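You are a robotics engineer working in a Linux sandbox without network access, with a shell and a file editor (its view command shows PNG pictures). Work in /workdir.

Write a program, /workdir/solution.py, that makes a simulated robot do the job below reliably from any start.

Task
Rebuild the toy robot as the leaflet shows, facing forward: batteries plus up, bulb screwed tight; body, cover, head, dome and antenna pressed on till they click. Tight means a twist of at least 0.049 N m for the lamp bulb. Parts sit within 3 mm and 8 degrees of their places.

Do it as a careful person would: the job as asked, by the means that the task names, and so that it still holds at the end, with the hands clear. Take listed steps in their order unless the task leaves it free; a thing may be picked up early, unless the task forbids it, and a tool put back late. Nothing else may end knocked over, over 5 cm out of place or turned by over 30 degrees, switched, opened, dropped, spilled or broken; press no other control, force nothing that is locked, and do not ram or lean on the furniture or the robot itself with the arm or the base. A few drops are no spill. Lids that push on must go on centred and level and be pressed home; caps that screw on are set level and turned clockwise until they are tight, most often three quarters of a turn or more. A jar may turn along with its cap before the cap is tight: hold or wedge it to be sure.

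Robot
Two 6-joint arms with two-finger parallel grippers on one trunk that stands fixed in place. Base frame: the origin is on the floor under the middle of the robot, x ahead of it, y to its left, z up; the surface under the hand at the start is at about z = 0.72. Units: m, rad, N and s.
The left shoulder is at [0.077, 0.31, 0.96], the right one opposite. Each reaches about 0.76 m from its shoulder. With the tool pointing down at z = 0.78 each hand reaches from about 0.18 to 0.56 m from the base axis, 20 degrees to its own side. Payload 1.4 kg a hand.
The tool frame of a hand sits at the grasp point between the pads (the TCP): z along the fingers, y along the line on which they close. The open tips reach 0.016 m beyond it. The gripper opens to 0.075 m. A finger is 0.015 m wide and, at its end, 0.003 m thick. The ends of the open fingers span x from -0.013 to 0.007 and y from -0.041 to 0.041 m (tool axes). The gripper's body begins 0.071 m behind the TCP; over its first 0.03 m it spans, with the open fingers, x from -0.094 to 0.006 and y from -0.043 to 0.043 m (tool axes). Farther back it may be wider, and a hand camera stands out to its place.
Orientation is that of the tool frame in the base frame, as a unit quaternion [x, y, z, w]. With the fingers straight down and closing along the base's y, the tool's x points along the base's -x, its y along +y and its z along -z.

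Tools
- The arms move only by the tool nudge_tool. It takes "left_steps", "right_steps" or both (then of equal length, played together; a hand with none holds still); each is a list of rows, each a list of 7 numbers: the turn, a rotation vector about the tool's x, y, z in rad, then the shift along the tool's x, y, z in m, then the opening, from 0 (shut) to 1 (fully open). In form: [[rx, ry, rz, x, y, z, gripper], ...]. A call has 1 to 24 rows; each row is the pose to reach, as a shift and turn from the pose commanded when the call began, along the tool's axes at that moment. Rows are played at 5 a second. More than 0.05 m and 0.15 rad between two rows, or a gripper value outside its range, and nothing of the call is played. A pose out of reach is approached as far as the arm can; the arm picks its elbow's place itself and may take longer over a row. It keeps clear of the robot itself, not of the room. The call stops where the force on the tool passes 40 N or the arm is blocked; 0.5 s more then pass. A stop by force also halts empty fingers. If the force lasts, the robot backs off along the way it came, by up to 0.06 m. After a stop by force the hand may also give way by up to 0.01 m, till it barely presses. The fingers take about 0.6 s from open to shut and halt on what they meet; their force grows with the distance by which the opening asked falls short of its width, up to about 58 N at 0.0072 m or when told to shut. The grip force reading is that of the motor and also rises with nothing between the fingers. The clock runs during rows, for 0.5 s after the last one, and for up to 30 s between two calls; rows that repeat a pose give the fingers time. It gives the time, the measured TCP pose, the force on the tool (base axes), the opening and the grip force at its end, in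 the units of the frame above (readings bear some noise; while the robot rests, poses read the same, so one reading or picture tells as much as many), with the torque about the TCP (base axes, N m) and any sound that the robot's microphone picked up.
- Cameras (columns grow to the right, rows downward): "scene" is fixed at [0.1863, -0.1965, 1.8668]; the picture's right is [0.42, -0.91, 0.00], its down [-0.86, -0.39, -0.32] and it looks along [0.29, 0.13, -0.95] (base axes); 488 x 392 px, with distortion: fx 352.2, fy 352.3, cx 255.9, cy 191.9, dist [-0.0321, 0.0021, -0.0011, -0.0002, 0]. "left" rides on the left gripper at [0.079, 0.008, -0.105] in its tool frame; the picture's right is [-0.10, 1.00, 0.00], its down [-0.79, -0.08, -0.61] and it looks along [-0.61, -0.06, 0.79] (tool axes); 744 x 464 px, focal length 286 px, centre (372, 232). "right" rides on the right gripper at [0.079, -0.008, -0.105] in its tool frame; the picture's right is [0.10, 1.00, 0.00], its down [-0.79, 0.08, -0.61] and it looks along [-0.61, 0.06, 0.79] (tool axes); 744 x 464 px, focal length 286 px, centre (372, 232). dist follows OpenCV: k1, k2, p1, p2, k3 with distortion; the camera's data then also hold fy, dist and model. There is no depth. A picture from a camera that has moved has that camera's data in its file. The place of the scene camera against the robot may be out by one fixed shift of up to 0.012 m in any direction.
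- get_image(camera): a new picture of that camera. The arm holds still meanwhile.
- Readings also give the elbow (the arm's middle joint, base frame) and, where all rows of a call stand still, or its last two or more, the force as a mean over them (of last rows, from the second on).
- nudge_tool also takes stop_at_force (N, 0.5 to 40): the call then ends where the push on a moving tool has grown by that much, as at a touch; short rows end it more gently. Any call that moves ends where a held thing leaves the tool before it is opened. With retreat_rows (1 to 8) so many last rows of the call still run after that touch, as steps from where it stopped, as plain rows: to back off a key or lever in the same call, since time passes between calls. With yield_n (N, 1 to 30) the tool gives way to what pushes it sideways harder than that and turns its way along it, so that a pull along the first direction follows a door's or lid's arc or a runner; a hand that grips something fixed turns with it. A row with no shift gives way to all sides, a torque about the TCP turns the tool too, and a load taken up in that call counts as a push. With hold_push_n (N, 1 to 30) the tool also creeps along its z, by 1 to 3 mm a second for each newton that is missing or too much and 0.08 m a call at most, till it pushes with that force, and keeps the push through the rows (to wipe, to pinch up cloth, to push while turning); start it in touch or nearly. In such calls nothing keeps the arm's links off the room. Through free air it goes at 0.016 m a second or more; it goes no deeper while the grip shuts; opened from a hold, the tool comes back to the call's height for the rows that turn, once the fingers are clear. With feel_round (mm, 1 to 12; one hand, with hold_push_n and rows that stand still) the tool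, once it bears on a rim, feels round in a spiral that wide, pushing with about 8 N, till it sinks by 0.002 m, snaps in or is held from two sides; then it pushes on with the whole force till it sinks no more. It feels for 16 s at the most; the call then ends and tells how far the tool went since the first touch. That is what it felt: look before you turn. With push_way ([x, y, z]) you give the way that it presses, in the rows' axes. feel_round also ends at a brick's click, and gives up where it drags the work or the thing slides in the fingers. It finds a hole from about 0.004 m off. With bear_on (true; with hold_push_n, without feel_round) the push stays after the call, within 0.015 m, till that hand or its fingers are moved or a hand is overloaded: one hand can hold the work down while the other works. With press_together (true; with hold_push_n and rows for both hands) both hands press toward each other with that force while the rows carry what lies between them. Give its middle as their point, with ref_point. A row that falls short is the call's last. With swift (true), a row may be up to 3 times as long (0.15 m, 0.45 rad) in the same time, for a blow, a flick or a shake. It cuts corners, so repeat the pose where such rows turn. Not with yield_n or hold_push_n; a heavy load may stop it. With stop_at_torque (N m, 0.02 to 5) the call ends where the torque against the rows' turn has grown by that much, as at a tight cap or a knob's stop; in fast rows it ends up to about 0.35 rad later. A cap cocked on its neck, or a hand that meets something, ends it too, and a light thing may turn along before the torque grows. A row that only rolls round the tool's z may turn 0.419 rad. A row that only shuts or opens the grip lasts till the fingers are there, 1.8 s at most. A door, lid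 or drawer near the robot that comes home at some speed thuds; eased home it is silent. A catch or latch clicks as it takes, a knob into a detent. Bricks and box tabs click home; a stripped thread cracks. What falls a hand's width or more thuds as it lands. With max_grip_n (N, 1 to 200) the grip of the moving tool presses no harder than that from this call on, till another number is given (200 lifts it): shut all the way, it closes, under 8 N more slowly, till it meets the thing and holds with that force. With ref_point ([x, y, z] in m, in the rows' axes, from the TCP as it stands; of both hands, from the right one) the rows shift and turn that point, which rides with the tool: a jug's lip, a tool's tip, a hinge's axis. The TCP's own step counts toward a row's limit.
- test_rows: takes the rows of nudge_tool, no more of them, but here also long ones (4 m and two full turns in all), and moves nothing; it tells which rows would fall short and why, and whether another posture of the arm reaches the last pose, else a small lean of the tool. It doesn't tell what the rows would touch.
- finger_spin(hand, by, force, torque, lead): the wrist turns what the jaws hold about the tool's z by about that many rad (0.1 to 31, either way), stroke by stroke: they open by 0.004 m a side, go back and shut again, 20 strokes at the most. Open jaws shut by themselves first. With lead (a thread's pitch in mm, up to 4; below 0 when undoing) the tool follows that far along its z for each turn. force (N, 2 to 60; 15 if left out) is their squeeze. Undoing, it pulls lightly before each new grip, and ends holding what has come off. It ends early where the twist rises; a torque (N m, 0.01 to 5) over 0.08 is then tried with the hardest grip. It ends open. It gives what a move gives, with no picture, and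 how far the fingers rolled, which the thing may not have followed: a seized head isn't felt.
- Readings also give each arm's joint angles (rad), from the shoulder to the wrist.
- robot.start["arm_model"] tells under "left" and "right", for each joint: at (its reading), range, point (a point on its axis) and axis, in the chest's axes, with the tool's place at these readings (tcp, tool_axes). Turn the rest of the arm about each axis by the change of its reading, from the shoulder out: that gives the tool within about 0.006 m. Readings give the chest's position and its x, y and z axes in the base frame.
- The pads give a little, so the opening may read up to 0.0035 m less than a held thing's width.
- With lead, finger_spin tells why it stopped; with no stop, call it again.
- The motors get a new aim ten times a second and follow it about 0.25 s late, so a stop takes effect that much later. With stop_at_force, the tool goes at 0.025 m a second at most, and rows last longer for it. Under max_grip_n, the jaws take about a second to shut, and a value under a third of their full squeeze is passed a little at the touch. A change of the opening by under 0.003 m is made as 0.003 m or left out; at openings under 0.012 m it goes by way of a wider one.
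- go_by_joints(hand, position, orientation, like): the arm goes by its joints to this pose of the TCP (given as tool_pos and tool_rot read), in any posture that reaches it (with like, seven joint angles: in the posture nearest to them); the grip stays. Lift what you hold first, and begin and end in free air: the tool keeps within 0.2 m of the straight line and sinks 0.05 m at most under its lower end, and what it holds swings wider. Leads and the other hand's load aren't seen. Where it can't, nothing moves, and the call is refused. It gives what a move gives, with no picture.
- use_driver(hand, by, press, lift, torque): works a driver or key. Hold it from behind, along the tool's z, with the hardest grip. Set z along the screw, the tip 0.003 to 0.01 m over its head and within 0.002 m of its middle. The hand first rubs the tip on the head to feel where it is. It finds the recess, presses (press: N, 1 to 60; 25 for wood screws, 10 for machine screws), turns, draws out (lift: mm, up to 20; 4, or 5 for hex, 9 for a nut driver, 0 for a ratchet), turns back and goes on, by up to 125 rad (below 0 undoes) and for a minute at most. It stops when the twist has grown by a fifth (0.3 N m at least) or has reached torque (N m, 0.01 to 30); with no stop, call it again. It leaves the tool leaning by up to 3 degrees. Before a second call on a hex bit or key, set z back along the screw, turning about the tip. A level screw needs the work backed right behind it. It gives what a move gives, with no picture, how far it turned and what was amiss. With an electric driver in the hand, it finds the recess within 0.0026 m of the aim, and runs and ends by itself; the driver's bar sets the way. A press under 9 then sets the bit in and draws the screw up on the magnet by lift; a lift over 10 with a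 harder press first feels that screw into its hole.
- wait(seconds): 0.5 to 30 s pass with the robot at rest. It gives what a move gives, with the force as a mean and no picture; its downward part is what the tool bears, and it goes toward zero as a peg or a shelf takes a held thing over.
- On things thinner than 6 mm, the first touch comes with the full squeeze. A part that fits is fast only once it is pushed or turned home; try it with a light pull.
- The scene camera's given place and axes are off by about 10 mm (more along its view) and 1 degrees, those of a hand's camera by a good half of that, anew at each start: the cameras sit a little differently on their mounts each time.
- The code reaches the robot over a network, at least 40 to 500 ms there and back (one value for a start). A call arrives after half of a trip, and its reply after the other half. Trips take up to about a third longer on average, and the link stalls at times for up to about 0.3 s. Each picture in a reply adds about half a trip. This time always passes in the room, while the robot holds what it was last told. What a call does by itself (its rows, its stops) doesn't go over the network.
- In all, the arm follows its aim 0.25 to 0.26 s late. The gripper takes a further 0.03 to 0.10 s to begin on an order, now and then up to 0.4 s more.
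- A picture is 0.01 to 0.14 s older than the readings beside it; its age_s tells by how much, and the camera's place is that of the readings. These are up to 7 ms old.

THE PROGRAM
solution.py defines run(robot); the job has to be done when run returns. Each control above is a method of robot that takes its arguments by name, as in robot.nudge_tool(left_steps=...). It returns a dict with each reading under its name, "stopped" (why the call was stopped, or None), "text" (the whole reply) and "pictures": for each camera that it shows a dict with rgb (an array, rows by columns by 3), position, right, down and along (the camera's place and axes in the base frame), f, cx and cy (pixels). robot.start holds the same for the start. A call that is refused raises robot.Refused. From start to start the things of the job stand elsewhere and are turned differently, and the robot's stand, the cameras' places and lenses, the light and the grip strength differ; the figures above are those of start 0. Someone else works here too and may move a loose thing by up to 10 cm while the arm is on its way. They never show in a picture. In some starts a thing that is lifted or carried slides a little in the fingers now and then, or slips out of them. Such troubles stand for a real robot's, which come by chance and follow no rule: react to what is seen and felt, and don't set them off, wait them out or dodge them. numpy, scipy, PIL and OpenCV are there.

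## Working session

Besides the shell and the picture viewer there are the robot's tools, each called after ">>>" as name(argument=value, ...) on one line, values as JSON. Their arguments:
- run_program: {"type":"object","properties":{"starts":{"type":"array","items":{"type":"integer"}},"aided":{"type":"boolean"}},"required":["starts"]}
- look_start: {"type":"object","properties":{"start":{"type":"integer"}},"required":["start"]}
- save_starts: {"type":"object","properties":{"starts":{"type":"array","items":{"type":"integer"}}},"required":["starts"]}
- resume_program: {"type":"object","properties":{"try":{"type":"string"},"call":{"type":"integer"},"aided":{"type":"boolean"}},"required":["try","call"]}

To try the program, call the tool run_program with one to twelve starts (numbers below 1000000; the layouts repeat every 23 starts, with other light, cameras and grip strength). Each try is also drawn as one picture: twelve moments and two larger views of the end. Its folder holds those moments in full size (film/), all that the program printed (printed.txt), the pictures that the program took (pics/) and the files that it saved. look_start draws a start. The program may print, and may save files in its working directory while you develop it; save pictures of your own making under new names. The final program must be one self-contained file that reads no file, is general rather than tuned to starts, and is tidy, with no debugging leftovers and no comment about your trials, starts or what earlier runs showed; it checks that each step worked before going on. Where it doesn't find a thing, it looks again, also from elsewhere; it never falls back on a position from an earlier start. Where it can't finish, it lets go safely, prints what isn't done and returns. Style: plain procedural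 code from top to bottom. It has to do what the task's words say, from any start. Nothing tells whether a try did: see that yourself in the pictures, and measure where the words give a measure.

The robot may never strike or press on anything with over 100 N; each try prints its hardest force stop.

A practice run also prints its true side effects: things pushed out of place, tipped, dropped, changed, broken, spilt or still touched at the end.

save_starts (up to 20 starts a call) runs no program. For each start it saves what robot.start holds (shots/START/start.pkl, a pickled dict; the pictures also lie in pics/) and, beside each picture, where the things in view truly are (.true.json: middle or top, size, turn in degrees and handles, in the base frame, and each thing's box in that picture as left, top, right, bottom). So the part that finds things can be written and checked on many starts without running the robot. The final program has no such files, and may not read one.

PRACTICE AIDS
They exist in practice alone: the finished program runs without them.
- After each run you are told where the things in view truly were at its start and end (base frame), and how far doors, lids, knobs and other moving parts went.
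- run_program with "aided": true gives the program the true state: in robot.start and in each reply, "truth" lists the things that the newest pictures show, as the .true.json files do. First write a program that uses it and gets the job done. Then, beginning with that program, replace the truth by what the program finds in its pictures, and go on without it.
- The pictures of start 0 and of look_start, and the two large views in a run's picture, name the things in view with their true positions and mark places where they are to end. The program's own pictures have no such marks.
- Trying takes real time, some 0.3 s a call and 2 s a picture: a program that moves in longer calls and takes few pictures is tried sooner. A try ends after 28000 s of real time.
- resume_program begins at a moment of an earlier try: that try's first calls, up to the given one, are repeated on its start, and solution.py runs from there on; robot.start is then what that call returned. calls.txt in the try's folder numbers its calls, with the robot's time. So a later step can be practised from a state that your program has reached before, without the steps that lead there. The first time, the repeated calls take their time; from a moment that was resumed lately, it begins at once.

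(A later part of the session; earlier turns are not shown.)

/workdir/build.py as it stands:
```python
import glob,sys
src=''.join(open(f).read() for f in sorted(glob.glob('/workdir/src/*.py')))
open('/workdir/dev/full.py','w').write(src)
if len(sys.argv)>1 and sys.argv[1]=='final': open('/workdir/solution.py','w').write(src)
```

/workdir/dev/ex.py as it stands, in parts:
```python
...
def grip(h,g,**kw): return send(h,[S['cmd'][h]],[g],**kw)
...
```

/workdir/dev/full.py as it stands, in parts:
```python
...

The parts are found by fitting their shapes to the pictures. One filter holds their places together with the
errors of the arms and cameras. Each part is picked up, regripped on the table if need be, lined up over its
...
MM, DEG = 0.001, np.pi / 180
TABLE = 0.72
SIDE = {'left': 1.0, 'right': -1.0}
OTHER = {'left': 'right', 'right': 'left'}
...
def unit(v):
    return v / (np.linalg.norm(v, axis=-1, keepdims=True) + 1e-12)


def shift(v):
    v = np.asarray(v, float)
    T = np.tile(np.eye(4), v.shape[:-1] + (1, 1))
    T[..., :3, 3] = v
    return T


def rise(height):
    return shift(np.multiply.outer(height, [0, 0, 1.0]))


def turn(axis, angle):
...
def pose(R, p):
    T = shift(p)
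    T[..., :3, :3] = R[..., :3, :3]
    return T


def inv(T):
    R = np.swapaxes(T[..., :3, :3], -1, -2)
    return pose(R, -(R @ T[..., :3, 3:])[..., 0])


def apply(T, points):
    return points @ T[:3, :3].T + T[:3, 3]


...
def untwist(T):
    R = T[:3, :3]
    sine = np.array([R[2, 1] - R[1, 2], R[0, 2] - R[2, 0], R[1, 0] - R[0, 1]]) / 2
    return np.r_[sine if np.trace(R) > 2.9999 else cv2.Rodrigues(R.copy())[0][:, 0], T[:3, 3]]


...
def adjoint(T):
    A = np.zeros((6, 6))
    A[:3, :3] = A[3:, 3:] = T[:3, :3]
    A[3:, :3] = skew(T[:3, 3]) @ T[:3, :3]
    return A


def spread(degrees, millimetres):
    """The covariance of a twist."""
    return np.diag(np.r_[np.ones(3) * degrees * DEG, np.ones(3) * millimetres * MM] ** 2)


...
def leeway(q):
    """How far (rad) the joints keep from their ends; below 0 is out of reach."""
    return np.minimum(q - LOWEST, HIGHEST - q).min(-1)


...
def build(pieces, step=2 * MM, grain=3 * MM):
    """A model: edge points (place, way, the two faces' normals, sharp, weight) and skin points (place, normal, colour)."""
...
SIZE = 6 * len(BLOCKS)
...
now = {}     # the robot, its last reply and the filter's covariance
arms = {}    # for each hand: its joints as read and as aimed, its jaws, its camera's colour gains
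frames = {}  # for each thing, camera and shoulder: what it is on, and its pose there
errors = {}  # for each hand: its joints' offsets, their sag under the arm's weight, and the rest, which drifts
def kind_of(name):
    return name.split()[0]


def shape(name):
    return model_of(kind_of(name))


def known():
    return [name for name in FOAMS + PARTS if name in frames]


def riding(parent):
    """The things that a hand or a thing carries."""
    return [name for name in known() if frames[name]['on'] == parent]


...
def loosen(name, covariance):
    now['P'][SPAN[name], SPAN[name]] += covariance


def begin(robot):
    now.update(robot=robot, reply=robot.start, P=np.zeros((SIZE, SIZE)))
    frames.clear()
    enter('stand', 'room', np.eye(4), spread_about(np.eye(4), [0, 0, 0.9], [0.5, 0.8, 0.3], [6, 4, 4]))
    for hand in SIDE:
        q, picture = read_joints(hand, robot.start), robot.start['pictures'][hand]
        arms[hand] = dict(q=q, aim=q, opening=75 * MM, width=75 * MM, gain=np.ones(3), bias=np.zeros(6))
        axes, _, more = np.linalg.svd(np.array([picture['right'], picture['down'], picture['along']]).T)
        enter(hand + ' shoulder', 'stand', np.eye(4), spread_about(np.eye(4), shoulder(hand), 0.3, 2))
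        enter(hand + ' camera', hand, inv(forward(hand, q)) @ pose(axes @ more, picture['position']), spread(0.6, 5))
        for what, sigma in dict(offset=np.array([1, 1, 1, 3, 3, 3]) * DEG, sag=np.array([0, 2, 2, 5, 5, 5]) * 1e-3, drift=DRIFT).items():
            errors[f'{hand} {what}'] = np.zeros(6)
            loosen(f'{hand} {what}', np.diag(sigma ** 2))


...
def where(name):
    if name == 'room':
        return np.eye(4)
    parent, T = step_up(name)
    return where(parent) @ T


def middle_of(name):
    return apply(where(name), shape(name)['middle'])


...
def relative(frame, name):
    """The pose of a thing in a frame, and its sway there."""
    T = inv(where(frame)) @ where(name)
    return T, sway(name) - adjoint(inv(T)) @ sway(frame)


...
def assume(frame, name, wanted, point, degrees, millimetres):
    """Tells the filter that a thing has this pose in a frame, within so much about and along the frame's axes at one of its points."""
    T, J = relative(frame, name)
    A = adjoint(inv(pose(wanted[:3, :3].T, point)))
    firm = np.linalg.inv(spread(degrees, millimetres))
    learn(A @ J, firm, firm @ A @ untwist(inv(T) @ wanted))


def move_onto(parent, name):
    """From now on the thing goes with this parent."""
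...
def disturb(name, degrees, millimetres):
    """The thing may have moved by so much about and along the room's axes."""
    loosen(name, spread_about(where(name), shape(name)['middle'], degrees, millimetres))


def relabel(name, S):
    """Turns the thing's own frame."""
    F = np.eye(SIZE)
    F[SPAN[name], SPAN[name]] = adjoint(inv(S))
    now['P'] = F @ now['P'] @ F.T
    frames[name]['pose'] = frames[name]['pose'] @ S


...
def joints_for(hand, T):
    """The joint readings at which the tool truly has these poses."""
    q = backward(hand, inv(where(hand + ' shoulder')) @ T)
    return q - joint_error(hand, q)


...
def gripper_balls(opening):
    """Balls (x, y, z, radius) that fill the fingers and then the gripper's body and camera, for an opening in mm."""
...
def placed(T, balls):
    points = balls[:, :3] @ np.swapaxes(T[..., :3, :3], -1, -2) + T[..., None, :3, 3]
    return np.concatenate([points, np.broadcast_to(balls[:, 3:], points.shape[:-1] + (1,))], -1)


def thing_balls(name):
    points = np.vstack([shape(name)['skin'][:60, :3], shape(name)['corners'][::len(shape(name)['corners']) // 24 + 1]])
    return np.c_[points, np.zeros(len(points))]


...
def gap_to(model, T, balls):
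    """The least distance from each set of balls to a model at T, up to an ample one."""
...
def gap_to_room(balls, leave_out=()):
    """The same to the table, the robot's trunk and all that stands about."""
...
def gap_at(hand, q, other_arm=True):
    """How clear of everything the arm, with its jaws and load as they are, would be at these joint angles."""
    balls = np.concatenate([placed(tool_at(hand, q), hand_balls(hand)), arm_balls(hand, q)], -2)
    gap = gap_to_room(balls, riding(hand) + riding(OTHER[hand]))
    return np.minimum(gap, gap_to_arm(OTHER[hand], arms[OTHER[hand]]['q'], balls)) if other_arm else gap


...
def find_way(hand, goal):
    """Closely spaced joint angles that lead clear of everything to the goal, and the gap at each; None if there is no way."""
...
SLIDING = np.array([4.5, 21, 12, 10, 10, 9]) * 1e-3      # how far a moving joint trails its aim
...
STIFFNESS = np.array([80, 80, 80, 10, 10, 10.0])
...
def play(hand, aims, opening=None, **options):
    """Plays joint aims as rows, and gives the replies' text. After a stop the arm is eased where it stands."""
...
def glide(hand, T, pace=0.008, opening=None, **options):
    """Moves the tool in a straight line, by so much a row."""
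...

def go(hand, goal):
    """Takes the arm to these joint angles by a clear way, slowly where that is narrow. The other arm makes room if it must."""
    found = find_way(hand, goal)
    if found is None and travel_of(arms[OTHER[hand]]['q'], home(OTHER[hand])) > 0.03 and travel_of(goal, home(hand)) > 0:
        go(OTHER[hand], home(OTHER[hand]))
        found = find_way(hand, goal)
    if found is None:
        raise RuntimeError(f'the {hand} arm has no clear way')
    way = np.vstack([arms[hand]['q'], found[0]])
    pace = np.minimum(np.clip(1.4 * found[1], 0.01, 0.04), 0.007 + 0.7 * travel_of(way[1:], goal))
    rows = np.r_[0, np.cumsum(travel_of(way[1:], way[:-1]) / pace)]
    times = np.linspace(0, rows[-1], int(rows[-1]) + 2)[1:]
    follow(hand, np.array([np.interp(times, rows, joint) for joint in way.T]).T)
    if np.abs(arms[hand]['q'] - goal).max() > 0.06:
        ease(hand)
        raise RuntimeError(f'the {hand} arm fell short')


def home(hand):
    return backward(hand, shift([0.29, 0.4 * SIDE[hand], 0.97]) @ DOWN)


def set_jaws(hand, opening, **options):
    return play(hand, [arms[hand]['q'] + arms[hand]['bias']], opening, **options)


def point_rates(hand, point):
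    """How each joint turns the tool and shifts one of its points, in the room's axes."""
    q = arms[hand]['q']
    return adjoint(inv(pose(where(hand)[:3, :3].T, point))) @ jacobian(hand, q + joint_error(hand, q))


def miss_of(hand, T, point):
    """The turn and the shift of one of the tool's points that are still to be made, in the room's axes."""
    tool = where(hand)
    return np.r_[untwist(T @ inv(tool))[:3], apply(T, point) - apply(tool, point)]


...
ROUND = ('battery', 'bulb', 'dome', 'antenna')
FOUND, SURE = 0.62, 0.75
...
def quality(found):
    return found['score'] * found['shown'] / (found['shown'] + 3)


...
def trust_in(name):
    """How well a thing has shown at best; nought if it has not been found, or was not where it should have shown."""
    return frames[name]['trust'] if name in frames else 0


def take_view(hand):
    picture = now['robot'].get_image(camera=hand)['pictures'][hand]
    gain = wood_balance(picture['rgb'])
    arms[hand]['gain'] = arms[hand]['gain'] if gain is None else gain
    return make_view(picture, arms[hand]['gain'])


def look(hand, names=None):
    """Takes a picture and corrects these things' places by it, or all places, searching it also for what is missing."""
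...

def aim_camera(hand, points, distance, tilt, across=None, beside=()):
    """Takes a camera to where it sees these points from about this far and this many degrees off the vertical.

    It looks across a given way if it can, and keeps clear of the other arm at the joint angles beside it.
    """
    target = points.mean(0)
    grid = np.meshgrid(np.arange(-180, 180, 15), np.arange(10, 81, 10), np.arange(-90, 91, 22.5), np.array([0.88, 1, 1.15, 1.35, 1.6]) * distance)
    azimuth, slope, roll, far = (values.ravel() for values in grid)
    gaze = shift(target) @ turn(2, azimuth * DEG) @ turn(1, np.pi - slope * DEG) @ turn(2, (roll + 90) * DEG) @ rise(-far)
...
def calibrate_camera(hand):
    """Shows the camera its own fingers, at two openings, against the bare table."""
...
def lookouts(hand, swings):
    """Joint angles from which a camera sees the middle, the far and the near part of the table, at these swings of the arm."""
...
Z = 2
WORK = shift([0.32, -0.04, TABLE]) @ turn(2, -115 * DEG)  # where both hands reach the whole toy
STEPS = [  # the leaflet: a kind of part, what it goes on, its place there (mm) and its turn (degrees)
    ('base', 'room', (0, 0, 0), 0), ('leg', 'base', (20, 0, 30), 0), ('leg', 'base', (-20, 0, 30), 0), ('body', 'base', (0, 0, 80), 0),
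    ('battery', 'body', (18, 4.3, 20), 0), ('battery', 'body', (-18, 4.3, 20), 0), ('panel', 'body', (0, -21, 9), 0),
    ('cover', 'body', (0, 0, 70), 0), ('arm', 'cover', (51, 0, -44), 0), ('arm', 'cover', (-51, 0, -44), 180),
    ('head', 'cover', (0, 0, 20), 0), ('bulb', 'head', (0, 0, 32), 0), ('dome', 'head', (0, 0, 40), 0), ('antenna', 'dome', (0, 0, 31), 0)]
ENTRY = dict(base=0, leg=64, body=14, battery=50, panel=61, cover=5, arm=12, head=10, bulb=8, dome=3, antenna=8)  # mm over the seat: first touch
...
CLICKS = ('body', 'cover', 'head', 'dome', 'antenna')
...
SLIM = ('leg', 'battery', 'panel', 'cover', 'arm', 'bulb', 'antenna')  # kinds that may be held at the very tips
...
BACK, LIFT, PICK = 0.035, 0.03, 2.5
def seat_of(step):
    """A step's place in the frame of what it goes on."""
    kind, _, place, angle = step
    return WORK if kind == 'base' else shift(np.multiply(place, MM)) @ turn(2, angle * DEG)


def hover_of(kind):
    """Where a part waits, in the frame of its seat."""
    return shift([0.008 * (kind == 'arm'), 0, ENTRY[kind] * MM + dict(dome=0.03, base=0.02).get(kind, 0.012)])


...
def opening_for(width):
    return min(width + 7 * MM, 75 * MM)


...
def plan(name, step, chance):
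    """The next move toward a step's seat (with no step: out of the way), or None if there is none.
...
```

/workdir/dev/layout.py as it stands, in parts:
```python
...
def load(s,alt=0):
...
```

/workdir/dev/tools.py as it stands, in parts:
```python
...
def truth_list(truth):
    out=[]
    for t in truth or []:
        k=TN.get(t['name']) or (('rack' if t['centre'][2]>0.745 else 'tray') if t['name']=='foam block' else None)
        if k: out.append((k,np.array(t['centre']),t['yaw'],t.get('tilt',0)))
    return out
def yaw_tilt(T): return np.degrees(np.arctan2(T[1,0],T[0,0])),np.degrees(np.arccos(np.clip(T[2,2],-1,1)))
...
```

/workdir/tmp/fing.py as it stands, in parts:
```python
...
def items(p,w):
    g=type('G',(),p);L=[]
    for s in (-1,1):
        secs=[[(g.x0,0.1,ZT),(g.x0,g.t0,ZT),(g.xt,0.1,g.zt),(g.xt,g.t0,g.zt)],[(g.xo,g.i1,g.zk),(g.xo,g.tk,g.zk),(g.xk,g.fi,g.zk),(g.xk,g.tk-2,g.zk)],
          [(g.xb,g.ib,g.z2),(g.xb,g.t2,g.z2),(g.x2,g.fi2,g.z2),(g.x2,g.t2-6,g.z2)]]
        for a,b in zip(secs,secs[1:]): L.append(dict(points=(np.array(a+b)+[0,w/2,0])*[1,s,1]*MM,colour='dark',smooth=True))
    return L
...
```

View /workdir/tmp/m.png

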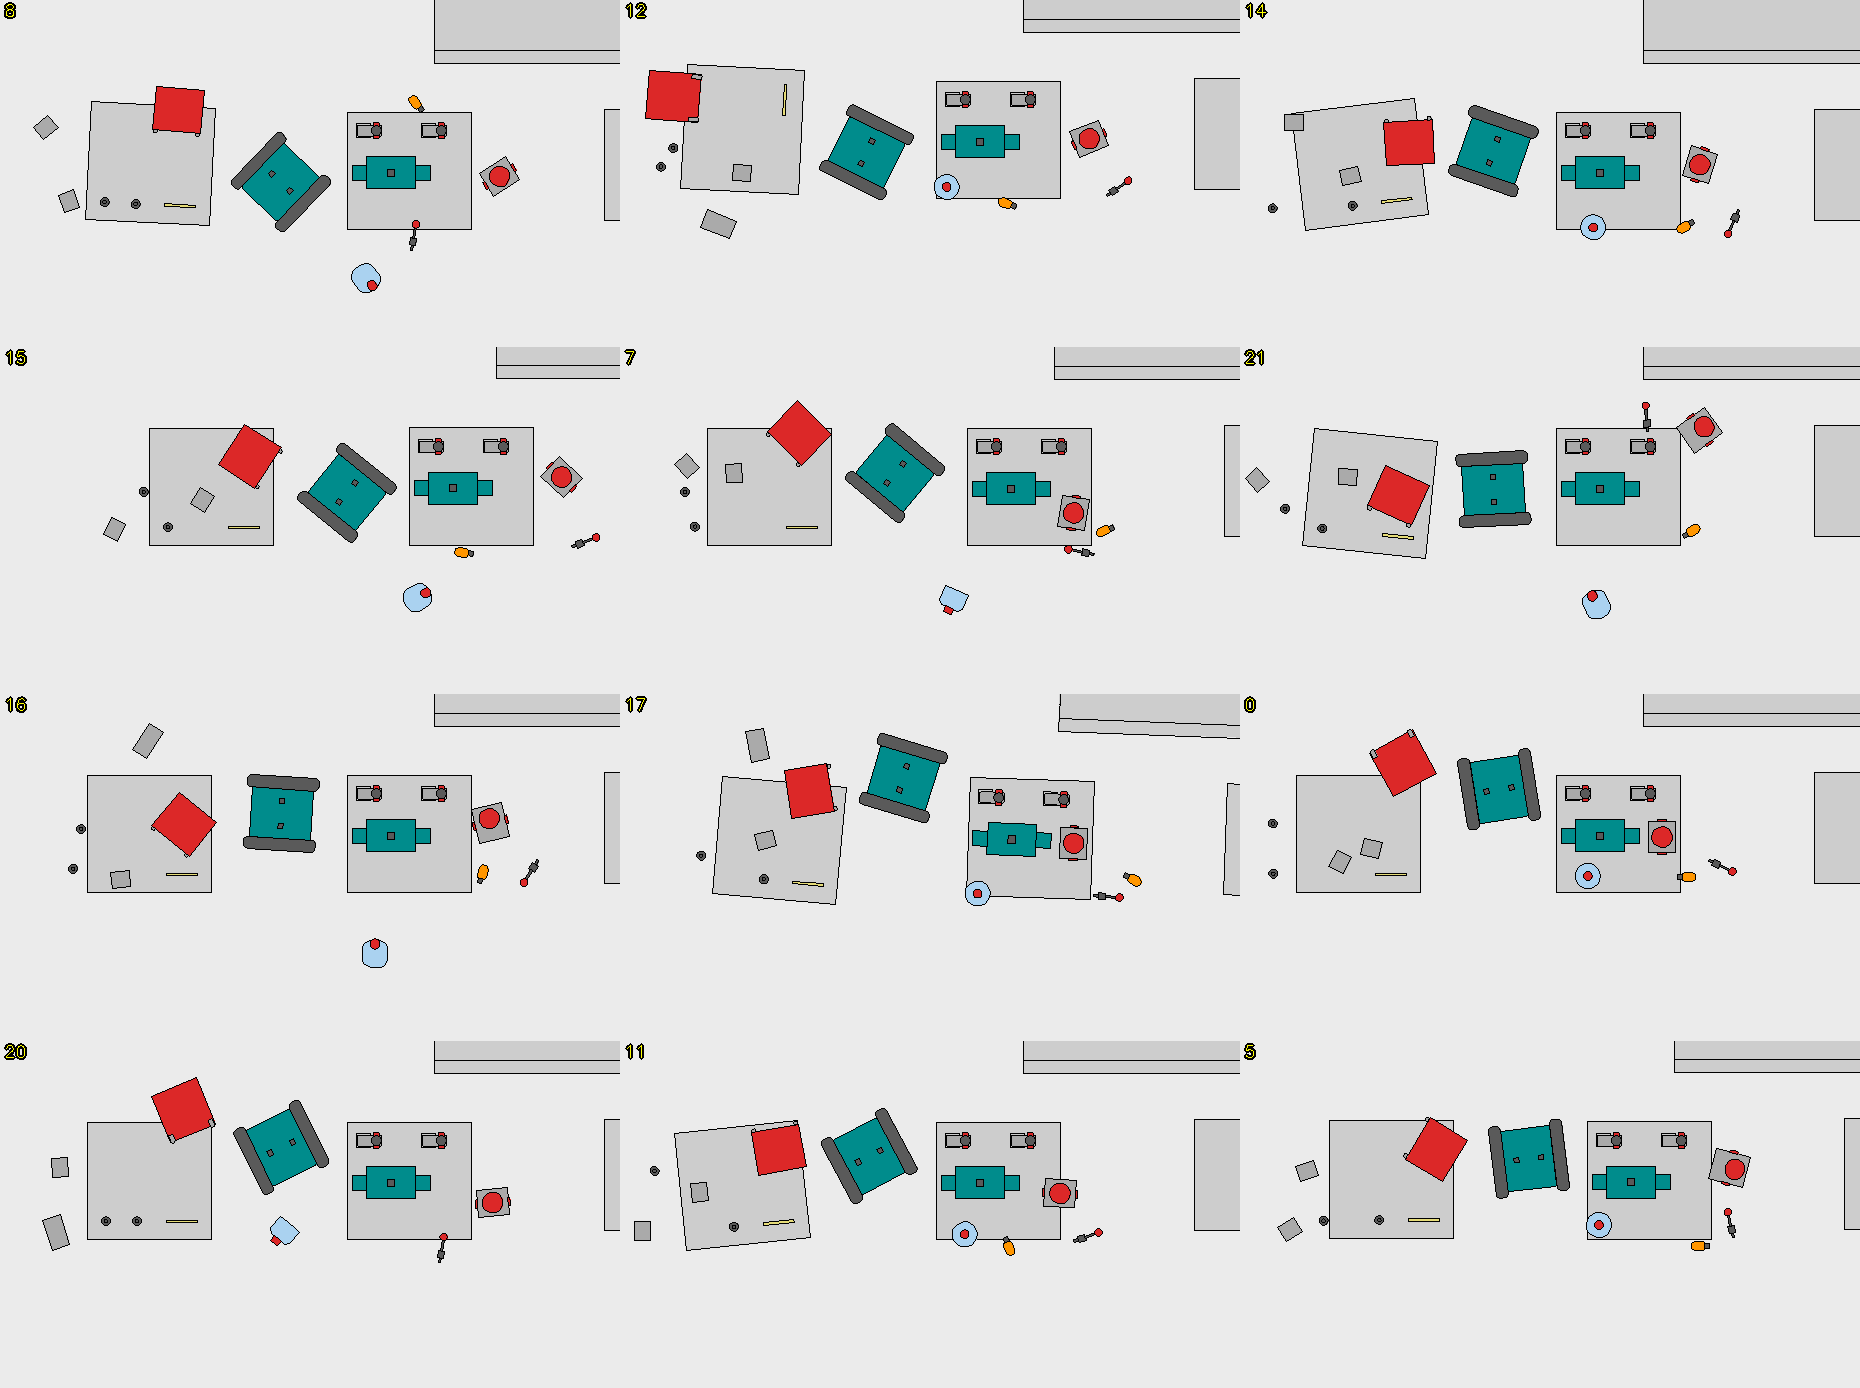

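```bash
cd /workdir; python - <<'E'
s=open('src/h_plan.py').read()
s=s.replace("turn(2, -115 * DEG)","turn(2, -135 * DEG)")
open('src/h_plan.py','w').write(s)
s=open('src/f_motion.py').read()
s=s.replace('''    return play(hand, [arms[hand]['q'] + arms[hand]['bias']], opening, **options)
''','''    return play(hand, [arms[hand]['aim']], opening, **options)


def relax(hand):
    """Takes the strain off the joints where they stand."""
    return play(hand, np.linspace(arms[hand]['aim'], arms[hand]['q'] + arms[hand]['bias'], 4)[1:])
''')
s+='''

def bring(hand, T, point, degrees, millimetres):
    """The same from farther off."""
    for _ in range(2):
        miss = miss_of(hand, T, point)
        if np.linalg.norm(miss[3:]) > max(3.5 * MM, np.max(millimetres) * MM) or np.linalg.norm(miss[:3]) > max(2, np.max(degrees)) * DEG:
            glide(hand, T, 0.005)
    creep(hand, T, point, degrees, millimetres)


def dip(hand, point, depth):
    """Lowers or raises a point of the tool by the shoulder alone. The other joints stick, so it keeps its line."""
    arm, only = arms[hand], np.eye(6)[1]
    step = -depth / point_rates(hand, point)[5, 1]
    lead = arm['q'] + arm['bias'] + only * np.sign(step) * SLIDING
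    return play(hand, [lead + only * step * share for share in (0, 0.2, 0.4, 0.6, 0.8, 1, 1, 1)])


def press(hand, point, force):
    """Bears straight down with a point of the tool, each joint leading by as much as it will give."""
    arm = arms[hand]
    lead = -force * point_rates(hand, point)[5] / STIFFNESS
    aim = arm['q'] + arm['bias'] + lead + SLIDING * np.tanh(lead / 0.03)
    return play(hand, [*np.linspace(arm['aim'], aim, 6)[1:], aim, aim])
'''
open('src/f_motion.py','w').write(s)
E
cat > src/i_skills.py <<'E'


# ---------------------------------------------------------------- Picking up, putting down and putting in

SQUEEZE = dict(base=45, body=40, cover=40, head=40, bulb=15, dome=20, antenna=25)  # N; 25 for the rest
TIPS = np.array([-1, 0, 12]) * MM


def nearer_hand(point):
    return 'left' if point[1] > 0.0 else 'right'


def doubt_of(name, frame='room'):
    """How far (m) a thing's outer points may be from where they are thought to be."""
    A = adjoint(shift(-shape(name)['middle'])) @ relative(frame, name)[1]
    variance = np.diag(A @ now['P'] @ A.T)
    return np.sqrt(variance[3:].sum() + variance[:2 if kind_of(name) in ROUND else 3].sum() * shape(name)['radius'] ** 2)


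def landmarks(name):
    return apply(where(name), shape(name)['middle'] + 1.1 * (thing_balls(name)[:60:4, :3] - shape(name)['middle']))


def inspect(name):
    """Looks at a loose thing from close by, and from a second side if that leaves a doubt. Tells whether it was there."""
    hand, across = nearer_hand(middle_of(name)), None
    for _ in range(3):
        aim_camera(hand, landmarks(name), 0.125 + shape(name)['radius'], 40, across)
        look(hand)
        if trust_in(name) < FOUND:
            return False
        if not frames[name].get('rivals') and doubt_of(name, hand) < 2.5 * MM and trust_in(name) > 0.7:
            break
        across = (middle_of(name) - where(hand + ' camera')[:3, 3]) * [1, 1, 0]
    return True


def widest_opening(name, tool, width):
    """As wide an opening as there is room for round a thing."""
    for opening in np.minimum(width + np.array([18, 12]) * MM, 75 * MM):
        balls = placed(np.array([tool, tool @ rise(-0.015)]), gripper_balls(round(opening / MM)))
        balls[..., 2] = np.maximum(balls[..., 2], TABLE + 0.006 + balls[..., 3])
        if gap_to_room(balls, [name]).min() > 2.5 * MM:
            return opening
    return opening_for(width)


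def watch(hand, name):
    """Looks at a thing that the hand is about to grip, and at its neighbours. It must be where it was."""
    before = where(name)
    near = [other for other in known() if other != name and np.linalg.norm(middle_of(other) - middle_of(name)) < 0.13]
    if look(hand, [name] + near)[name] and frames[name]['misses']:
        raise RuntimeError(f'the {kind_of(name)} is not where it was')
    moved = np.linalg.norm(apply(before, shape(name)['corners']) - apply(where(name), shape(name)['corners']), axis=1).max()
    if moved > 0.012:
        raise RuntimeError(f'the {kind_of(name)} has moved')


def take_hold(name, hand, grip, width):
    """Shuts the jaws on a thing."""
    opening = widest_opening(name, where(name) @ grip, width)
    go(hand, joints_for(hand, where(name) @ grip @ rise(-BACK)), opening)
    watch(hand, name)
    backs = np.arange(0, BACK, 0.003)
    beside = gap_to(shape(name), np.eye(4), placed(grip @ rise(-backs), gripper_balls(max(0, round(width / MM) - 6)))) < 2 * MM
    slack = (opening - width) / 2 / MM
    bring(hand, where(name) @ grip @ rise(-backs[beside].max(initial=0) - 0.003), TIPS, 3, 0.45 * slack)
    if slack < 5:
        watch(hand, name)
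        creep(hand, where(name) @ grip @ pose(np.eye(4), [0, 0, relative(name, hand)[0][:3, 3] @ grip[:3, 2] - grip[:3, 3] @ grip[:3, 2]]), TIPS, 2.5, 0.8)
    glide(hand, where(name) @ grip, 0.004)
    if np.linalg.norm(miss_of(hand, where(name) @ grip, TIPS)[3:]) > 0.007:
        raise RuntimeError(f'the fingers did not get round the {kind_of(name)}')
    creep(hand, where(name) @ grip, TIPS, 4, [2.5, 2.5, 1.0 if kind_of(name) in SLIM else 2.5])
    set_jaws(hand, 0, max_grip_n=SQUEEZE.get(kind_of(name), 25))
    if not -4.5 * MM < arms[hand]['width'] - width < 2.5 * MM:
        set_jaws(hand, opening)
        disturb(name, 15, 6)
        raise RuntimeError(f'the jaws did not shut squarely on the {kind_of(name)}')
    disturb(name, 3, 1.5)
    move_onto(hand, name)
    frames[name].update(width=arms[hand]['width'], resting=False, rivals=None)
    assume(hand, name, inv(grip), apply(grip, TIPS), [1, 1e3, 1.5], [1e3, 0.3, 1e3])


def check_hold(name):
    """Measures afresh how a thing sits in the jaws, for it may have slid."""
    hand = frames[name]['on']
    if arms[hand]['width'] < frames[name]['width'] - 3 * MM:
        raise RuntimeError(f'the {kind_of(name)} has slipped from the jaws')
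    A = adjoint(inv(frames[name]['pose']) @ shift(TIPS))
    loosen(name, A @ spread([0.2, 1.5, 0.3], [0.7, 0.05, 0.7]) @ A.T)
    return look(hand, [name])[name]


def pick(name, move):
    relabel(name, move['turn'])
    hand = move['hand']
    take_hold(name, hand, move['grip'], move['width'])
    glide(hand, rise(LIFT) @ where(hand), 0.005)
    check_hold(name)


def let_go(name, parent='room'):
    """Opens the jaws and draws the hand back."""
    hand = frames[name]['on']
    relax(hand)
    move_onto(parent, name)
    set_jaws(hand, min(widest_opening(name, where(hand), frames[name]['width'] + 1 * MM), frames[name]['width'] + 13 * MM))
    disturb(name, 3, 1.5)
    draw_back(hand)


def draw_back(hand):
    """Takes the hand back along its fingers, or as near to that as it can go."""
    tool = where(hand)
    for T in (tool @ rise(-BACK), rise(0.015) @ tool @ rise(-0.02), rise(LIFT) @ tool):
        if leeway(joints_for(hand, T)) > 0:
            return glide(hand, T, 0.006)


def put_down(name, target):
    hand = frames[name]['on']
    go(hand, joints_for(hand, rise(0.022) @ target @ inv(frames[name]['pose'])))
    check_hold(name)
    glide(hand, rise(-0.002) @ target @ inv(frames[name]['pose']), 0.004)
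    let_go(name)
    look(hand)


def foot_of(kind):
    """The point of a part that meets its seat first."""
    return np.array([0, 0, 0.064 - ENTRY['arm'] * MM if kind == 'arm' else 0])


def off_seat(name, step):
    """The turn (rad) and the shift of its foot (m) by which a part is off its seat, in the seat's axes."""
    T, foot = inv(seat_of(step)) @ relative(step[1], name)[0], foot_of(step[0])
    return np.r_[untwist(T)[:3], apply(T, foot) - foot]


def look_at_toy(name, step):
    """Both cameras look at a part and at what it goes on."""
    for hand in SIDE:
        look(hand, [other for other in known() if 'step' in frames[other] and kind_of(other) in ('base', 'body', 'cover', 'head', step[1])] + [name])


def line_up(name, step, height, aside=(0, 0)):
    """Brings a part just over its seat, where a dip of the shoulder will lead it in."""
    hand, kind = frames[name]['on'], step[0]
    degrees = [1.2, 1.2, 6 if kind in ROUND else 0.5 if kind == 'panel' else 1]
    fine = 0.5 if kind in ('leg', 'body', 'head') else 0.22
    for round_ in range(5):
        point = apply(frames[name]['pose'], foot_of(kind))
        slant = point_rates(hand, point)[3:, 1]
        over = slant / slant[2] * (height - ENTRY[kind] * MM) + [*aside, ENTRY[kind] * MM]
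        tool = shift(over) @ where(step[1]) @ seat_of(step) @ inv(frames[name]['pose'])
        miss = miss_of(hand, tool, point) / np.sqrt(np.diag(spread(degrees, [fine, fine, 1])))
        if round_ and np.linalg.norm(miss) < 1.4:
            return
        bring(hand, tool, point, degrees, [fine, fine, 1])
        look_at_toy(name, step)


def lead_in(name, step):
    """Gets a part's foot into its seat, trying round about if it lands on the rim."""
    hand, entry = frames[name]['on'], ENTRY[step[0]] * MM
    depth = min(entry, 5 * MM)
    line_up(name, step, entry + 6 * MM)
    for aside in np.array([(0, 0), (0, 0), (1, 0), (-1, 0), (0, 1), (0, -1)]) * 0.6 * MM:
        line_up(name, step, entry + 2.5 * MM, aside)
        point = apply(frames[name]['pose'], foot_of(step[0]))
        dip(hand, point, off_seat(name, step)[5] - entry + depth + 1 * MM)
        look_at_toy(name, step)
        if off_seat(name, step)[5] < entry - 0.4 * depth:
            return
        dip(hand, point, -3 * MM)
        relax(hand)
    raise RuntimeError(f'the {step[0]} does not go in')


def press_home(hand, point):
    """Presses harder and harder till there is a click; tells whether there was."""
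    heard = False
    for force in (10, 17, 24, 31):
        heard = heard or 'click' in press(hand, point, force)
    relax(hand)
    return heard


def put_in(name, step, target):
    hand, kind, seat = frames[name]['on'], step[0], where(step[1]) @ seat_of(step)
    height = apply(inv(seat) @ target, shape(name)['middle'])[2] - shape(name)['middle'][2]
    relabel(name, inv(target) @ seat @ rise(height))
    tools = np.array([seat @ hover_of(kind), seat @ rise(height)]) @ inv(frames[name]['pose'])
    go(hand, joints_for(hand, tools[0]))
    check_hold(name)
    mouth = apply(seat, foot_of(kind)) + [0, 0, ENTRY[kind] * MM]
    ring = mouth + [(x, y, z) for x, y in ((0.012, 0), (-0.012, 0), (0, 0.012), (0, -0.012)) for z in (0.002, 0.014)]
    beside = joints_for(hand, np.array([*tools, tools[1] @ rise(-BACK)]))
    aim_camera(OTHER[hand], ring, 0.14, 60, (mouth - where(hand + ' camera')[:3, 3]) * [1, 1, 0], beside)
    look_at_toy(name, step)
    lead_in(name, step)
    text = glide(hand, where(step[1]) @ seat_of(step) @ rise(height - 1 * MM) @ inv(frames[name]['pose']), 0.003)
    if kind in CLICKS and 'click' not in text:
        press_home(hand, apply(frames[name]['pose'], foot_of(kind)))
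    look_at_toy(name, step)
    let_go(name, step[1])
    if height > 1 * MM:
        frames[name]['pose'] = seat_of(step)
        disturb(name, 1, [0.5, 0.5, 3])
    look_at_toy(name, step)
E
cat > src/j_run.py <<'E'


# ---------------------------------------------------------------- The job

def survey():
    for hand, swings in (('left', [0, -24]), ('right', [-15, 12])):
        for q in lookouts(hand, swings):
            go(hand, q, 75 * MM)
            look(hand)
        go(hand, home(hand))


def loose(kind):
    return [name for name in known() if kind_of(name) == kind and 'step' not in frames[name]]


def locate(kind):
    """A loose part of a kind that has just been seen from close by."""
    for _ in range(3):
        for name in sorted(loose(kind), key=lambda name: (-('stop' in frames[name]), middle_of(name)[0])):
            if frames[name]['on'] in SIDE or inspect(name):
                return name
        survey()
    raise RuntimeError(f'no {kind} is to be seen')


def recover():
    """After a mishap: forgets what has left the jaws, and backs empty hands off."""
    for hand in SIDE:
        for name in riding(hand):
            if arms[hand]['width'] < frames[name]['width'] - 3 * MM:
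                move_onto('room', name)
                frames[name].update(trust=0, misses=1)
        if gap_at(hand, arms[hand]['q']) < 0.008:
            if riding(hand):
                glide(hand, rise(LIFT) @ where(hand), 0.005)
            else:
                draw_back(hand)


def do_step(step, chance):
    kind = step[0]
    for _ in range(8):
        try:
            name = locate(kind)
            if frames[name]['on'] not in SIDE:
                move = plan(name, step, chance)
                if move is None:
                    raise RuntimeError(f'the {kind} cannot be gripped as it lies')
                pick(name, move)
            move = plan(name, step, chance) or plan(name, None, chance)
            if move is None:
                raise RuntimeError(f'the {kind} cannot be put anywhere')
            if kind == 'base' or not move['last']:
                put_down(name, move['target'])
                frames[name]['stop'] = True
            else:
                put_in(name, step, move['target'])
            if move['last']:
                frames[name]['step'] = step
                return True
        except (RuntimeError, now['robot'].Refused) as trouble:
            print(f'Trying again: {trouble}.')
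            recover()
    return False


def run(robot):
    begin(robot)
    for hand in SIDE:
        calibrate_camera(hand)
    survey()
    chance = np.random.default_rng(0)
    for step in STEPS:
        if not do_step(step, chance):
            break
E
python - <<'E'
s=open('/workdir/src/f_motion.py').read()
s=s.replace("def go(hand, goal):","def go(hand, goal, opening=None):")
s=s.replace('''    found = find_way(hand, goal)
    if found is None and travel''','''    if opening is not None and abs(opening - arms[hand]['opening']) > 2 * MM:
        set_jaws(hand, opening)
    found = find_way(hand, goal)
    if found is None and travel''')
open('/workdir/src/f_motion.py','w').write(s)
s=open('/workdir/src/d_world.py').read()
s=s.replace("    now.update(robot=robot, reply=robot.start, P=np.zeros((SIZE, SIZE)))","    now.clear()\n    now.update(robot=robot, reply=robot.start, P=np.zeros((SIZE, SIZE)))")
open('/workdir/src/d_world.py','w').write(s)
E
cat > dev/harness.py <<'E'
"""dev harness: logging, checkpoints, overlays.  exec'd after full.py and tools.py.  FIRST/LAST step, RESUME=(folder, step) set before."""
import traceback,builtins,resource
LOG=open('log.txt','w',buffering=1);REC=[];CALLS=[0];TRUTH={};LASTPIC={};DEPTH=[0]
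def log(*a): builtins.print(f"[{CALLS[0]} {now['reply'].get('t',0):.0f}s]"+' '*DEPTH[0],*a,file=LOG)
def print(*a): log('PRINT',*a)
def fm(v): return '['+' '.join('%.1f'%x for x in np.r_[np.array(v[:3])/DEG,np.array(v[3:])/MM])+']'
def lean(T): return np.degrees(np.arccos(np.clip(-T[2,2],-1,1)))
class Proxy:
    def __init__(s,robot): s.robot=robot;s.Refused=robot.Refused;s.start=robot.start
    def __getattr__(s,n):
        def f(**k):
            before={h:(arms[h]['aim'].copy(),arms[h]['q'].copy(),arms[h]['bias'].copy()) for h in arms}
            try: r=getattr(s.robot,n)(**k)
            except s.Refused as e: log('REFUSED',n,e);raise
            CALLS[0]+=1
            if n=='get_image':
                LASTPIC[k['camera']]=r['pictures'][k['camera']]['rgb']
                TRUTH['now']=truth_list(r.get('truth'))
            REC.append((CALLS[0],n,k,{a:b for a,b in r.items() if a not in('pictures','text')},before,WHO[-1]))
            keys=('t:','left_','right_','chest','left joints','right joints')
            extra=[l for l in r['text'].split('\n') if l.strip() and not l.startswith(keys)]
            if extra and n!='get_image': log('TEXT',n,' / '.join(extra)[:400])
            return r
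        return f
WHO=['']
def wrap(fname,after=None,before=None):
    f=globals()[fname]
    def g(*a,**k):
        if before: log(fname,before(*a,**k))
        WHO.append(fname);DEPTH[0]+=bool(before)
        try: r=f(*a,**k)
        finally: WHO.pop();DEPTH[0]-=bool(before)
        if after: log(fname+':',after(r,*a,**k))
        return r
    globals()[fname]=g
def vs_truth(n):
    c=[t for t in TRUTH.get('now',[]) if t[0]==kind_of(n)]
    if not c or n not in frames: return ''
    t=min(c,key=lambda t:np.linalg.norm(t[1]-middle_of(n)));y,tl=yaw_tilt(where(n))
    return f"est {np.round(middle_of(n)*1e3).astype(int).tolist()} y{y:.0f} t{tl:.0f} true {np.round(t[1]*1e3).astype(int).tolist()} y{t[2]:.0f} t{t[3]:.0f}"
_take_view=take_view;LASTVIEW={}
def take_view(h):
    v=_take_view(h);LASTVIEW[h]=dict(f=v['f'],centre=v['centre'],size=v['size']);return v
SNAP={}
def snap(r,h,names=None):
    SNAP[CALLS[0]]=(h,LASTVIEW[h],{n:where(n) for n in known()+['left','right','left camera','right camera']},{x:arms[x]['width'] for x in SIDE},r)
    return f"{h[0]} "+' '.join(f'{n}={v:.2f}' for n,v in r.items() if v)
wrap('look',snap)
wrap('adopt',lambda r,v,h,n,f:f"{n} q{quality(f):.2f} rivals {len(frames[n]['rivals'])} {vs_truth(n)}")
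wrap('inspect',lambda r,n:f"{n} {r} doubt {doubt_of(n)*1e3:.1f} rivals {len(frames[n].get('rivals') or [])} {vs_truth(n)}",lambda n:n)
wrap('plan',lambda r,n,*a:r and f"{n} cost {r['cost']:.1f} {r['hand']} w{r['width']*1e3:.0f} lean {lean(where(n)@r['turn']@r['grip']):.0f}>{lean(r['target']@r['grip']):.0f} last {r['last']} to {np.round(r['target'][:3,3],3)} pad {np.round(r['grip'][:3,3]*1e3)}")
wrap('take_hold',lambda r,n,h,g,w:f"width {arms[h]['width']*1e3:.1f}/{w*1e3:.1f} force {now['reply'][h+'_finger_force']} off {fm(untwist(frames[n]['pose']@g))}",lambda n,*a:n)
_check_hold=check_hold
def check_hold(n):
    T=frames[n]['pose'];r=_check_hold(n);log('check_hold',n,'%.2f'%r,'moved',fm(untwist(shift(-TIPS)@frames[n]['pose']@inv(T)@shift(TIPS))),'w%.1f'%(arms[frames[n]['on']]['width']*1e3),vs_truth(n));return r
wrap('glide',lambda r,h,T,*a,**k:fm(miss_of(h,T,TIPS))+f" F{now['reply'][h+'_ft_force']}")
_creep=creep
def creep(h,T,p,*a):
    m=miss_of(h,T,p);n=CALLS[0];WHO.append('creep')
    try: _creep(h,T,p,*a)
    finally: WHO.pop()
    if CALLS[0]>n: log('creep',CALLS[0]-n,fm(m),'>',fm(miss_of(h,T,p)))
wrap('go');wrap('aim_camera',lambda r,h,p,*a,**k:f"{h} dist {np.linalg.norm(where(h+' camera')[:3,3]-p.mean(0)):.3f} tilt {np.degrees(np.arccos(unit(where(h+' camera')[:3,3]-p.mean(0))[2])):.0f}")
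wrap('look_at_toy',lambda r,n,s:f"off {fm(off_seat(n,s))} doubt {doubt_of(n,s[1])*1e3:.2f}")
wrap('dip',lambda r,h,p,d:f"{d*1e3:.1f} z {apply(where(h),p)[2]*1e3:.1f} F{now['reply'][h+'_ft_force']}")
wrap('press',lambda r,h,p,f:f"{f} at {np.round(apply(where(h),p)*1e3,1)} F{now['reply'][h+'_ft_force']}")
for _n in ('put_down','put_in','let_go'): wrap(_n,lambda r,n,*a:vs_truth(n),lambda n,*a:n)
for _n in ('survey','recover','lead_in'): wrap(_n,None,lambda *a:'')
def save(tag):
    pickle.dump((CALLS[0],{k:v for k,v in now.items() if k not in('robot','reply')},arms,frames,errors),open(f'state_{tag}.pkl','wb'))
def restore(robot,path):
    CALLS[0],n,a,f,e=pickle.load(open(path,'rb'));now.clear();now.update(n,robot=robot,reply=robot.start);arms.update(a);frames.clear();frames.update(f);errors.update(e)
class Enough(Exception): pass
_do_step=do_step;SUMMARY=[]
def do_step(step,*a):
    i=STEPS.index(step)
    if i<FIRST: return True
    if i>LAST: raise Enough
    save(i);log('======== STEP',i,step);c=CALLS[0];t=now['reply']['t'] if 't' in now['reply'] else 0
    r=_do_step(step,*a);SUMMARY.append(f"{step[0][:3]}{'' if r else '!'}{CALLS[0]-c}");save(i+1)
    return r
_run=run
def run(robot):
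    global begin,calibrate_camera,survey
    try:
        if RESUME:
            keep=survey
            def once(): globals()['survey']=keep
            begin=lambda r:restore(r,RESUME);calibrate_camera=lambda h:None;survey=once
        _run(Proxy(robot))
    except Enough: pass
    except Exception: log(traceback.format_exc());builtins.print(traceback.format_exc()[-300:])
    finally:
        pickle.dump((REC,SNAP),open('rec.pkl','wb'))
        builtins.print(*SUMMARY,'cpu%.0f'%time.process_time(),'mem%d'%(resource.getrusage(0).ru_maxrss/1e3))
E
cat > dev/mk.sh <<'E'
# usage: mk.sh FIRST LAST [state file]   -> dev solution.py (frozen copy of the code)
cd /workdir; python build.py; n=$(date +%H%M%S); mkdir -p dev/frozen; cat dev/full.py dev/tools.py dev/harness.py $EXTRA > dev/frozen/$n.py
echo "FIRST,LAST,RESUME=$1,$2,'$3'
exec(compile(open('/workdir/dev/frozen/$n.py').read(),'/workdir/dev/frozen/$n.py','exec'))" > solution.py
python -m py_compile dev/frozen/$n.py
E
bash dev/mk.sh 0 2; cat solution.py; python -m pyflakes dev/full.py 2>&1 | head
```

```text
FIRST,LAST,RESUME=0,2,''
exec(compile(open('/workdir/dev/frozen/135055.py').read(),'/workdir/dev/frozen/135055.py','exec'))
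python3.13: No module named pyflakes
```

>>> run_program(starts=[9,10,7], aided=true)

```text
start 9: the program ran to its end; ended at 831 s after 314 calls; force stops 0; side effects: none; picture: runs/011_start9/film.png
truly, at the start (base frame, m): track base middle [0.49, -0.121, 0.767], turned -60.0 degrees; robot leg middle [0.604, 0.186, 0.761], turned -65.0 degrees; robot leg middle [0.506, 0.233, 0.735], turned -173.0 degrees; battery middle [0.45, 0.151, 0.748], turned -87.0 degrees; battery middle [0.458, 0.224, 0.744], turned -60.0 degrees; dial panel middle [0.457, 0.029, 0.754], turned -87.0 degrees; robot arm middle [0.57, -0.265, 0.779], turned -90.0 degrees; robot arm middle [0.57, -0.37, 0.779], turned -90.0 degrees; robot body middle [0.517, 0.033, 0.762], turned -75.0 degrees; shoulder cover middle [0.502, -0.3, 0.751], turned -90.0 degrees; robot head middle [0.502, -0.448, 0.752], turned 109.0 degrees; lamp bulb middle [0.437, -0.355, 0.742], turned -90.0 degrees; lamp dome middle [0.356, -0.238, 0.739], turned -164.0 degrees; antenna middle [0.503, -0.514, 0.726], turned 71.0 degrees; red price sign middle [0.24, -0.85, 0.737], turned -90.0 degrees; foam block middle [0.519, 0.085, 0.728], turned -87.0 degrees
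truly, at the end (base frame, m): track base middle [0.315, -0.046, 0.767], turned -136.0 degrees; robot leg middle [0.329, -0.032, 0.775], turned -137.0 degrees; robot leg middle [0.301, -0.06, 0.775], turned 44.0 degrees; battery middle [0.45, 0.151, 0.748], turned -87.0 degrees; battery middle [0.458, 0.224, 0.744], turned -60.0 degrees; dial panel middle [0.457, 0.029, 0.754], turned -87.0 degrees; robot arm middle [0.57, -0.265, 0.779], turned -90.0 degrees; robot arm middle [0.57, -0.37, 0.779], turned -90.0 degrees; robot body middle [0.517, 0.033, 0.762], turned -75.0 degrees; shoulder cover middle [0.502, -0.3, 0.751], turned -90.0 degrees; robot head middle [0.502, -0.448, 0.752], turned 109.0 degrees; lamp bulb middle [0.437, -0.355, 0.742], turned -90.0 degrees; lamp dome middle [0.356, -0.238, 0.739], turned -164.0 degrees; antenna middle [0.503, -0.514, 0.726], turned 71.0 degrees; foam block middle [0.519, 0.085, 0.728], turned -87.0 degrees; foam block middle [0.505, -0.33, 0.762], turned -90.0 degrees
bas16 leg185 leg75 cpu72 mem188

start 10: the program ran to its end; ended at 814 s after 257 calls; force stops 0; side effects: none; picture: runs/011_start10/film.png
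truly, at the start (base frame, m): track base middle [0.517, -0.091, 0.767], turned -99.0 degrees; robot leg middle [0.643, 0.233, 0.761], turned -170.0 degrees; robot leg middle [0.554, 0.159, 0.761], turned -107.0 degrees; battery middle [0.484, 0.265, 0.744], turned 72.0 degrees; battery middle [0.528, 0.248, 0.744], turned -49.0 degrees; dial panel middle [0.49, 0.088, 0.754], turned -90.0 degrees; robot arm middle [0.62, -0.215, 0.779], turned -90.0 degrees; robot arm middle [0.62, -0.32, 0.779], turned -90.0 degrees; robot body middle [0.601, 0.049, 0.762], turned 139.0 degrees; shoulder cover middle [0.552, -0.25, 0.751], turned -90.0 degrees; robot head middle [0.57, -0.419, 0.741], turned 135.0 degrees; lamp bulb middle [0.487, -0.305, 0.742], turned -90.0 degrees; lamp dome middle [0.388, -0.21, 0.739], turned 42.0 degrees; antenna middle [0.456, -0.433, 0.726], turned 87.0 degrees; foam block middle [0.555, -0.28, 0.762], turned -90.0 degrees; foam block middle [0.555, 0.14, 0.728], turned -90.0 degrees
truly, at the end (base frame, m): track base middle [0.333, -0.046, 0.767], turned -135.0 degrees; robot leg middle [0.346, -0.032, 0.775], turned 45.0 degrees; robot leg middle [0.319, -0.061, 0.775], turned -134.0 degrees; battery middle [0.484, 0.265, 0.744], turned 72.0 degrees; battery middle [0.528, 0.248, 0.744], turned -49.0 degrees; dial panel middle [0.49, 0.088, 0.754], turned -90.0 degrees; robot arm middle [0.62, -0.215, 0.779], turned -90.0 degrees; robot arm middle [0.62, -0.32, 0.779], turned -90.0 degrees; robot body middle [0.601, 0.049, 0.762], turned 139.0 degrees; shoulder cover middle [0.552, -0.25, 0.751], turned -90.0 degrees; robot head middle [0.57, -0.419, 0.741], turned 135.0 degrees; lamp bulb middle [0.487, -0.305, 0.742], turned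 -90.0 degrees; lamp dome middle [0.388, -0.21, 0.739], turned 42.0 degrees; antenna middle [0.456, -0.433, 0.726], turned 87.0 degrees; foam block middle [0.555, -0.28, 0.762], turned -90.0 degrees; foam block middle [0.555, 0.14, 0.728], turned -90.0 degrees
bas18 leg126 leg75 cpu43 mem189

start 7: the program ran to its end; ended at 659 s after 221 calls; force stops 0; side effects: none; picture: runs/011_start7/film.png
truly, at the start (base frame, m): track base middle [0.577, -0.063, 0.767], turned -40.0 degrees; robot leg middle [0.589, 0.273, 0.745], turned -48.0 degrees; robot leg middle [0.577, 0.197, 0.761], turned -89.0 degrees; battery middle [0.491, 0.26, 0.744], turned -76.0 degrees; battery middle [0.547, 0.276, 0.744], turned -85.0 degrees; dial panel middle [0.49, 0.088, 0.754], turned -90.0 degrees; robot arm middle [0.62, -0.215, 0.779], turned -90.0 degrees; robot arm middle [0.62, -0.32, 0.779], turned -90.0 degrees; robot body middle [0.64, 0.093, 0.762], turned -135.0 degrees; shoulder cover middle [0.552, -0.25, 0.751], turned -90.0 degrees; robot head middle [0.513, -0.351, 0.757], turned 171.0 degrees; lamp bulb middle [0.485, -0.402, 0.727], turned -156.0 degrees; lamp dome middle [0.37, -0.155, 0.74], turned -113.0 degrees; antenna middle [0.451, -0.36, 0.726], turned 169.0 degrees; foam block middle [0.555, -0.28, 0.762], turned -90.0 degrees
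truly, at the end (base frame, m): track base middle [0.314, -0.045, 0.767], turned -135.0 degrees; robot leg middle [0.328, -0.031, 0.775], turned 44.0 degrees; robot leg middle [0.3, -0.058, 0.775], turned 45.0 degrees; battery middle [0.491, 0.26, 0.744], turned -76.0 degrees; battery middle [0.547, 0.276, 0.744], turned -85.0 degrees; dial panel middle [0.49, 0.088, 0.754], turned -90.0 degrees; robot arm middle [0.62, -0.215, 0.779], turned -90.0 degrees; robot arm middle [0.62, -0.32, 0.779], turned -90.0 degrees; robot body middle [0.64, 0.093, 0.762], turned -135.0 degrees; shoulder cover middle [0.552, -0.25, 0.751], turned -90.0 degrees; robot head middle [0.513, -0.351, 0.757], turned 171.0 degrees; lamp bulb middle [0.485, -0.402, 0.727], turned -156.0 degrees; lamp dome middle [0.37, -0.155, 0.74], turned -113.0 degrees; antenna middle [0.451, -0.36, 0.726], turned 169.0 degrees; foam block middle [0.555, -0.28, 0.762], turned -90.0 degrees; foam block middle [0.555, 0.14, 0.728], turned -90.0 degrees
bas17 leg88 leg78 cpu42 mem185
```

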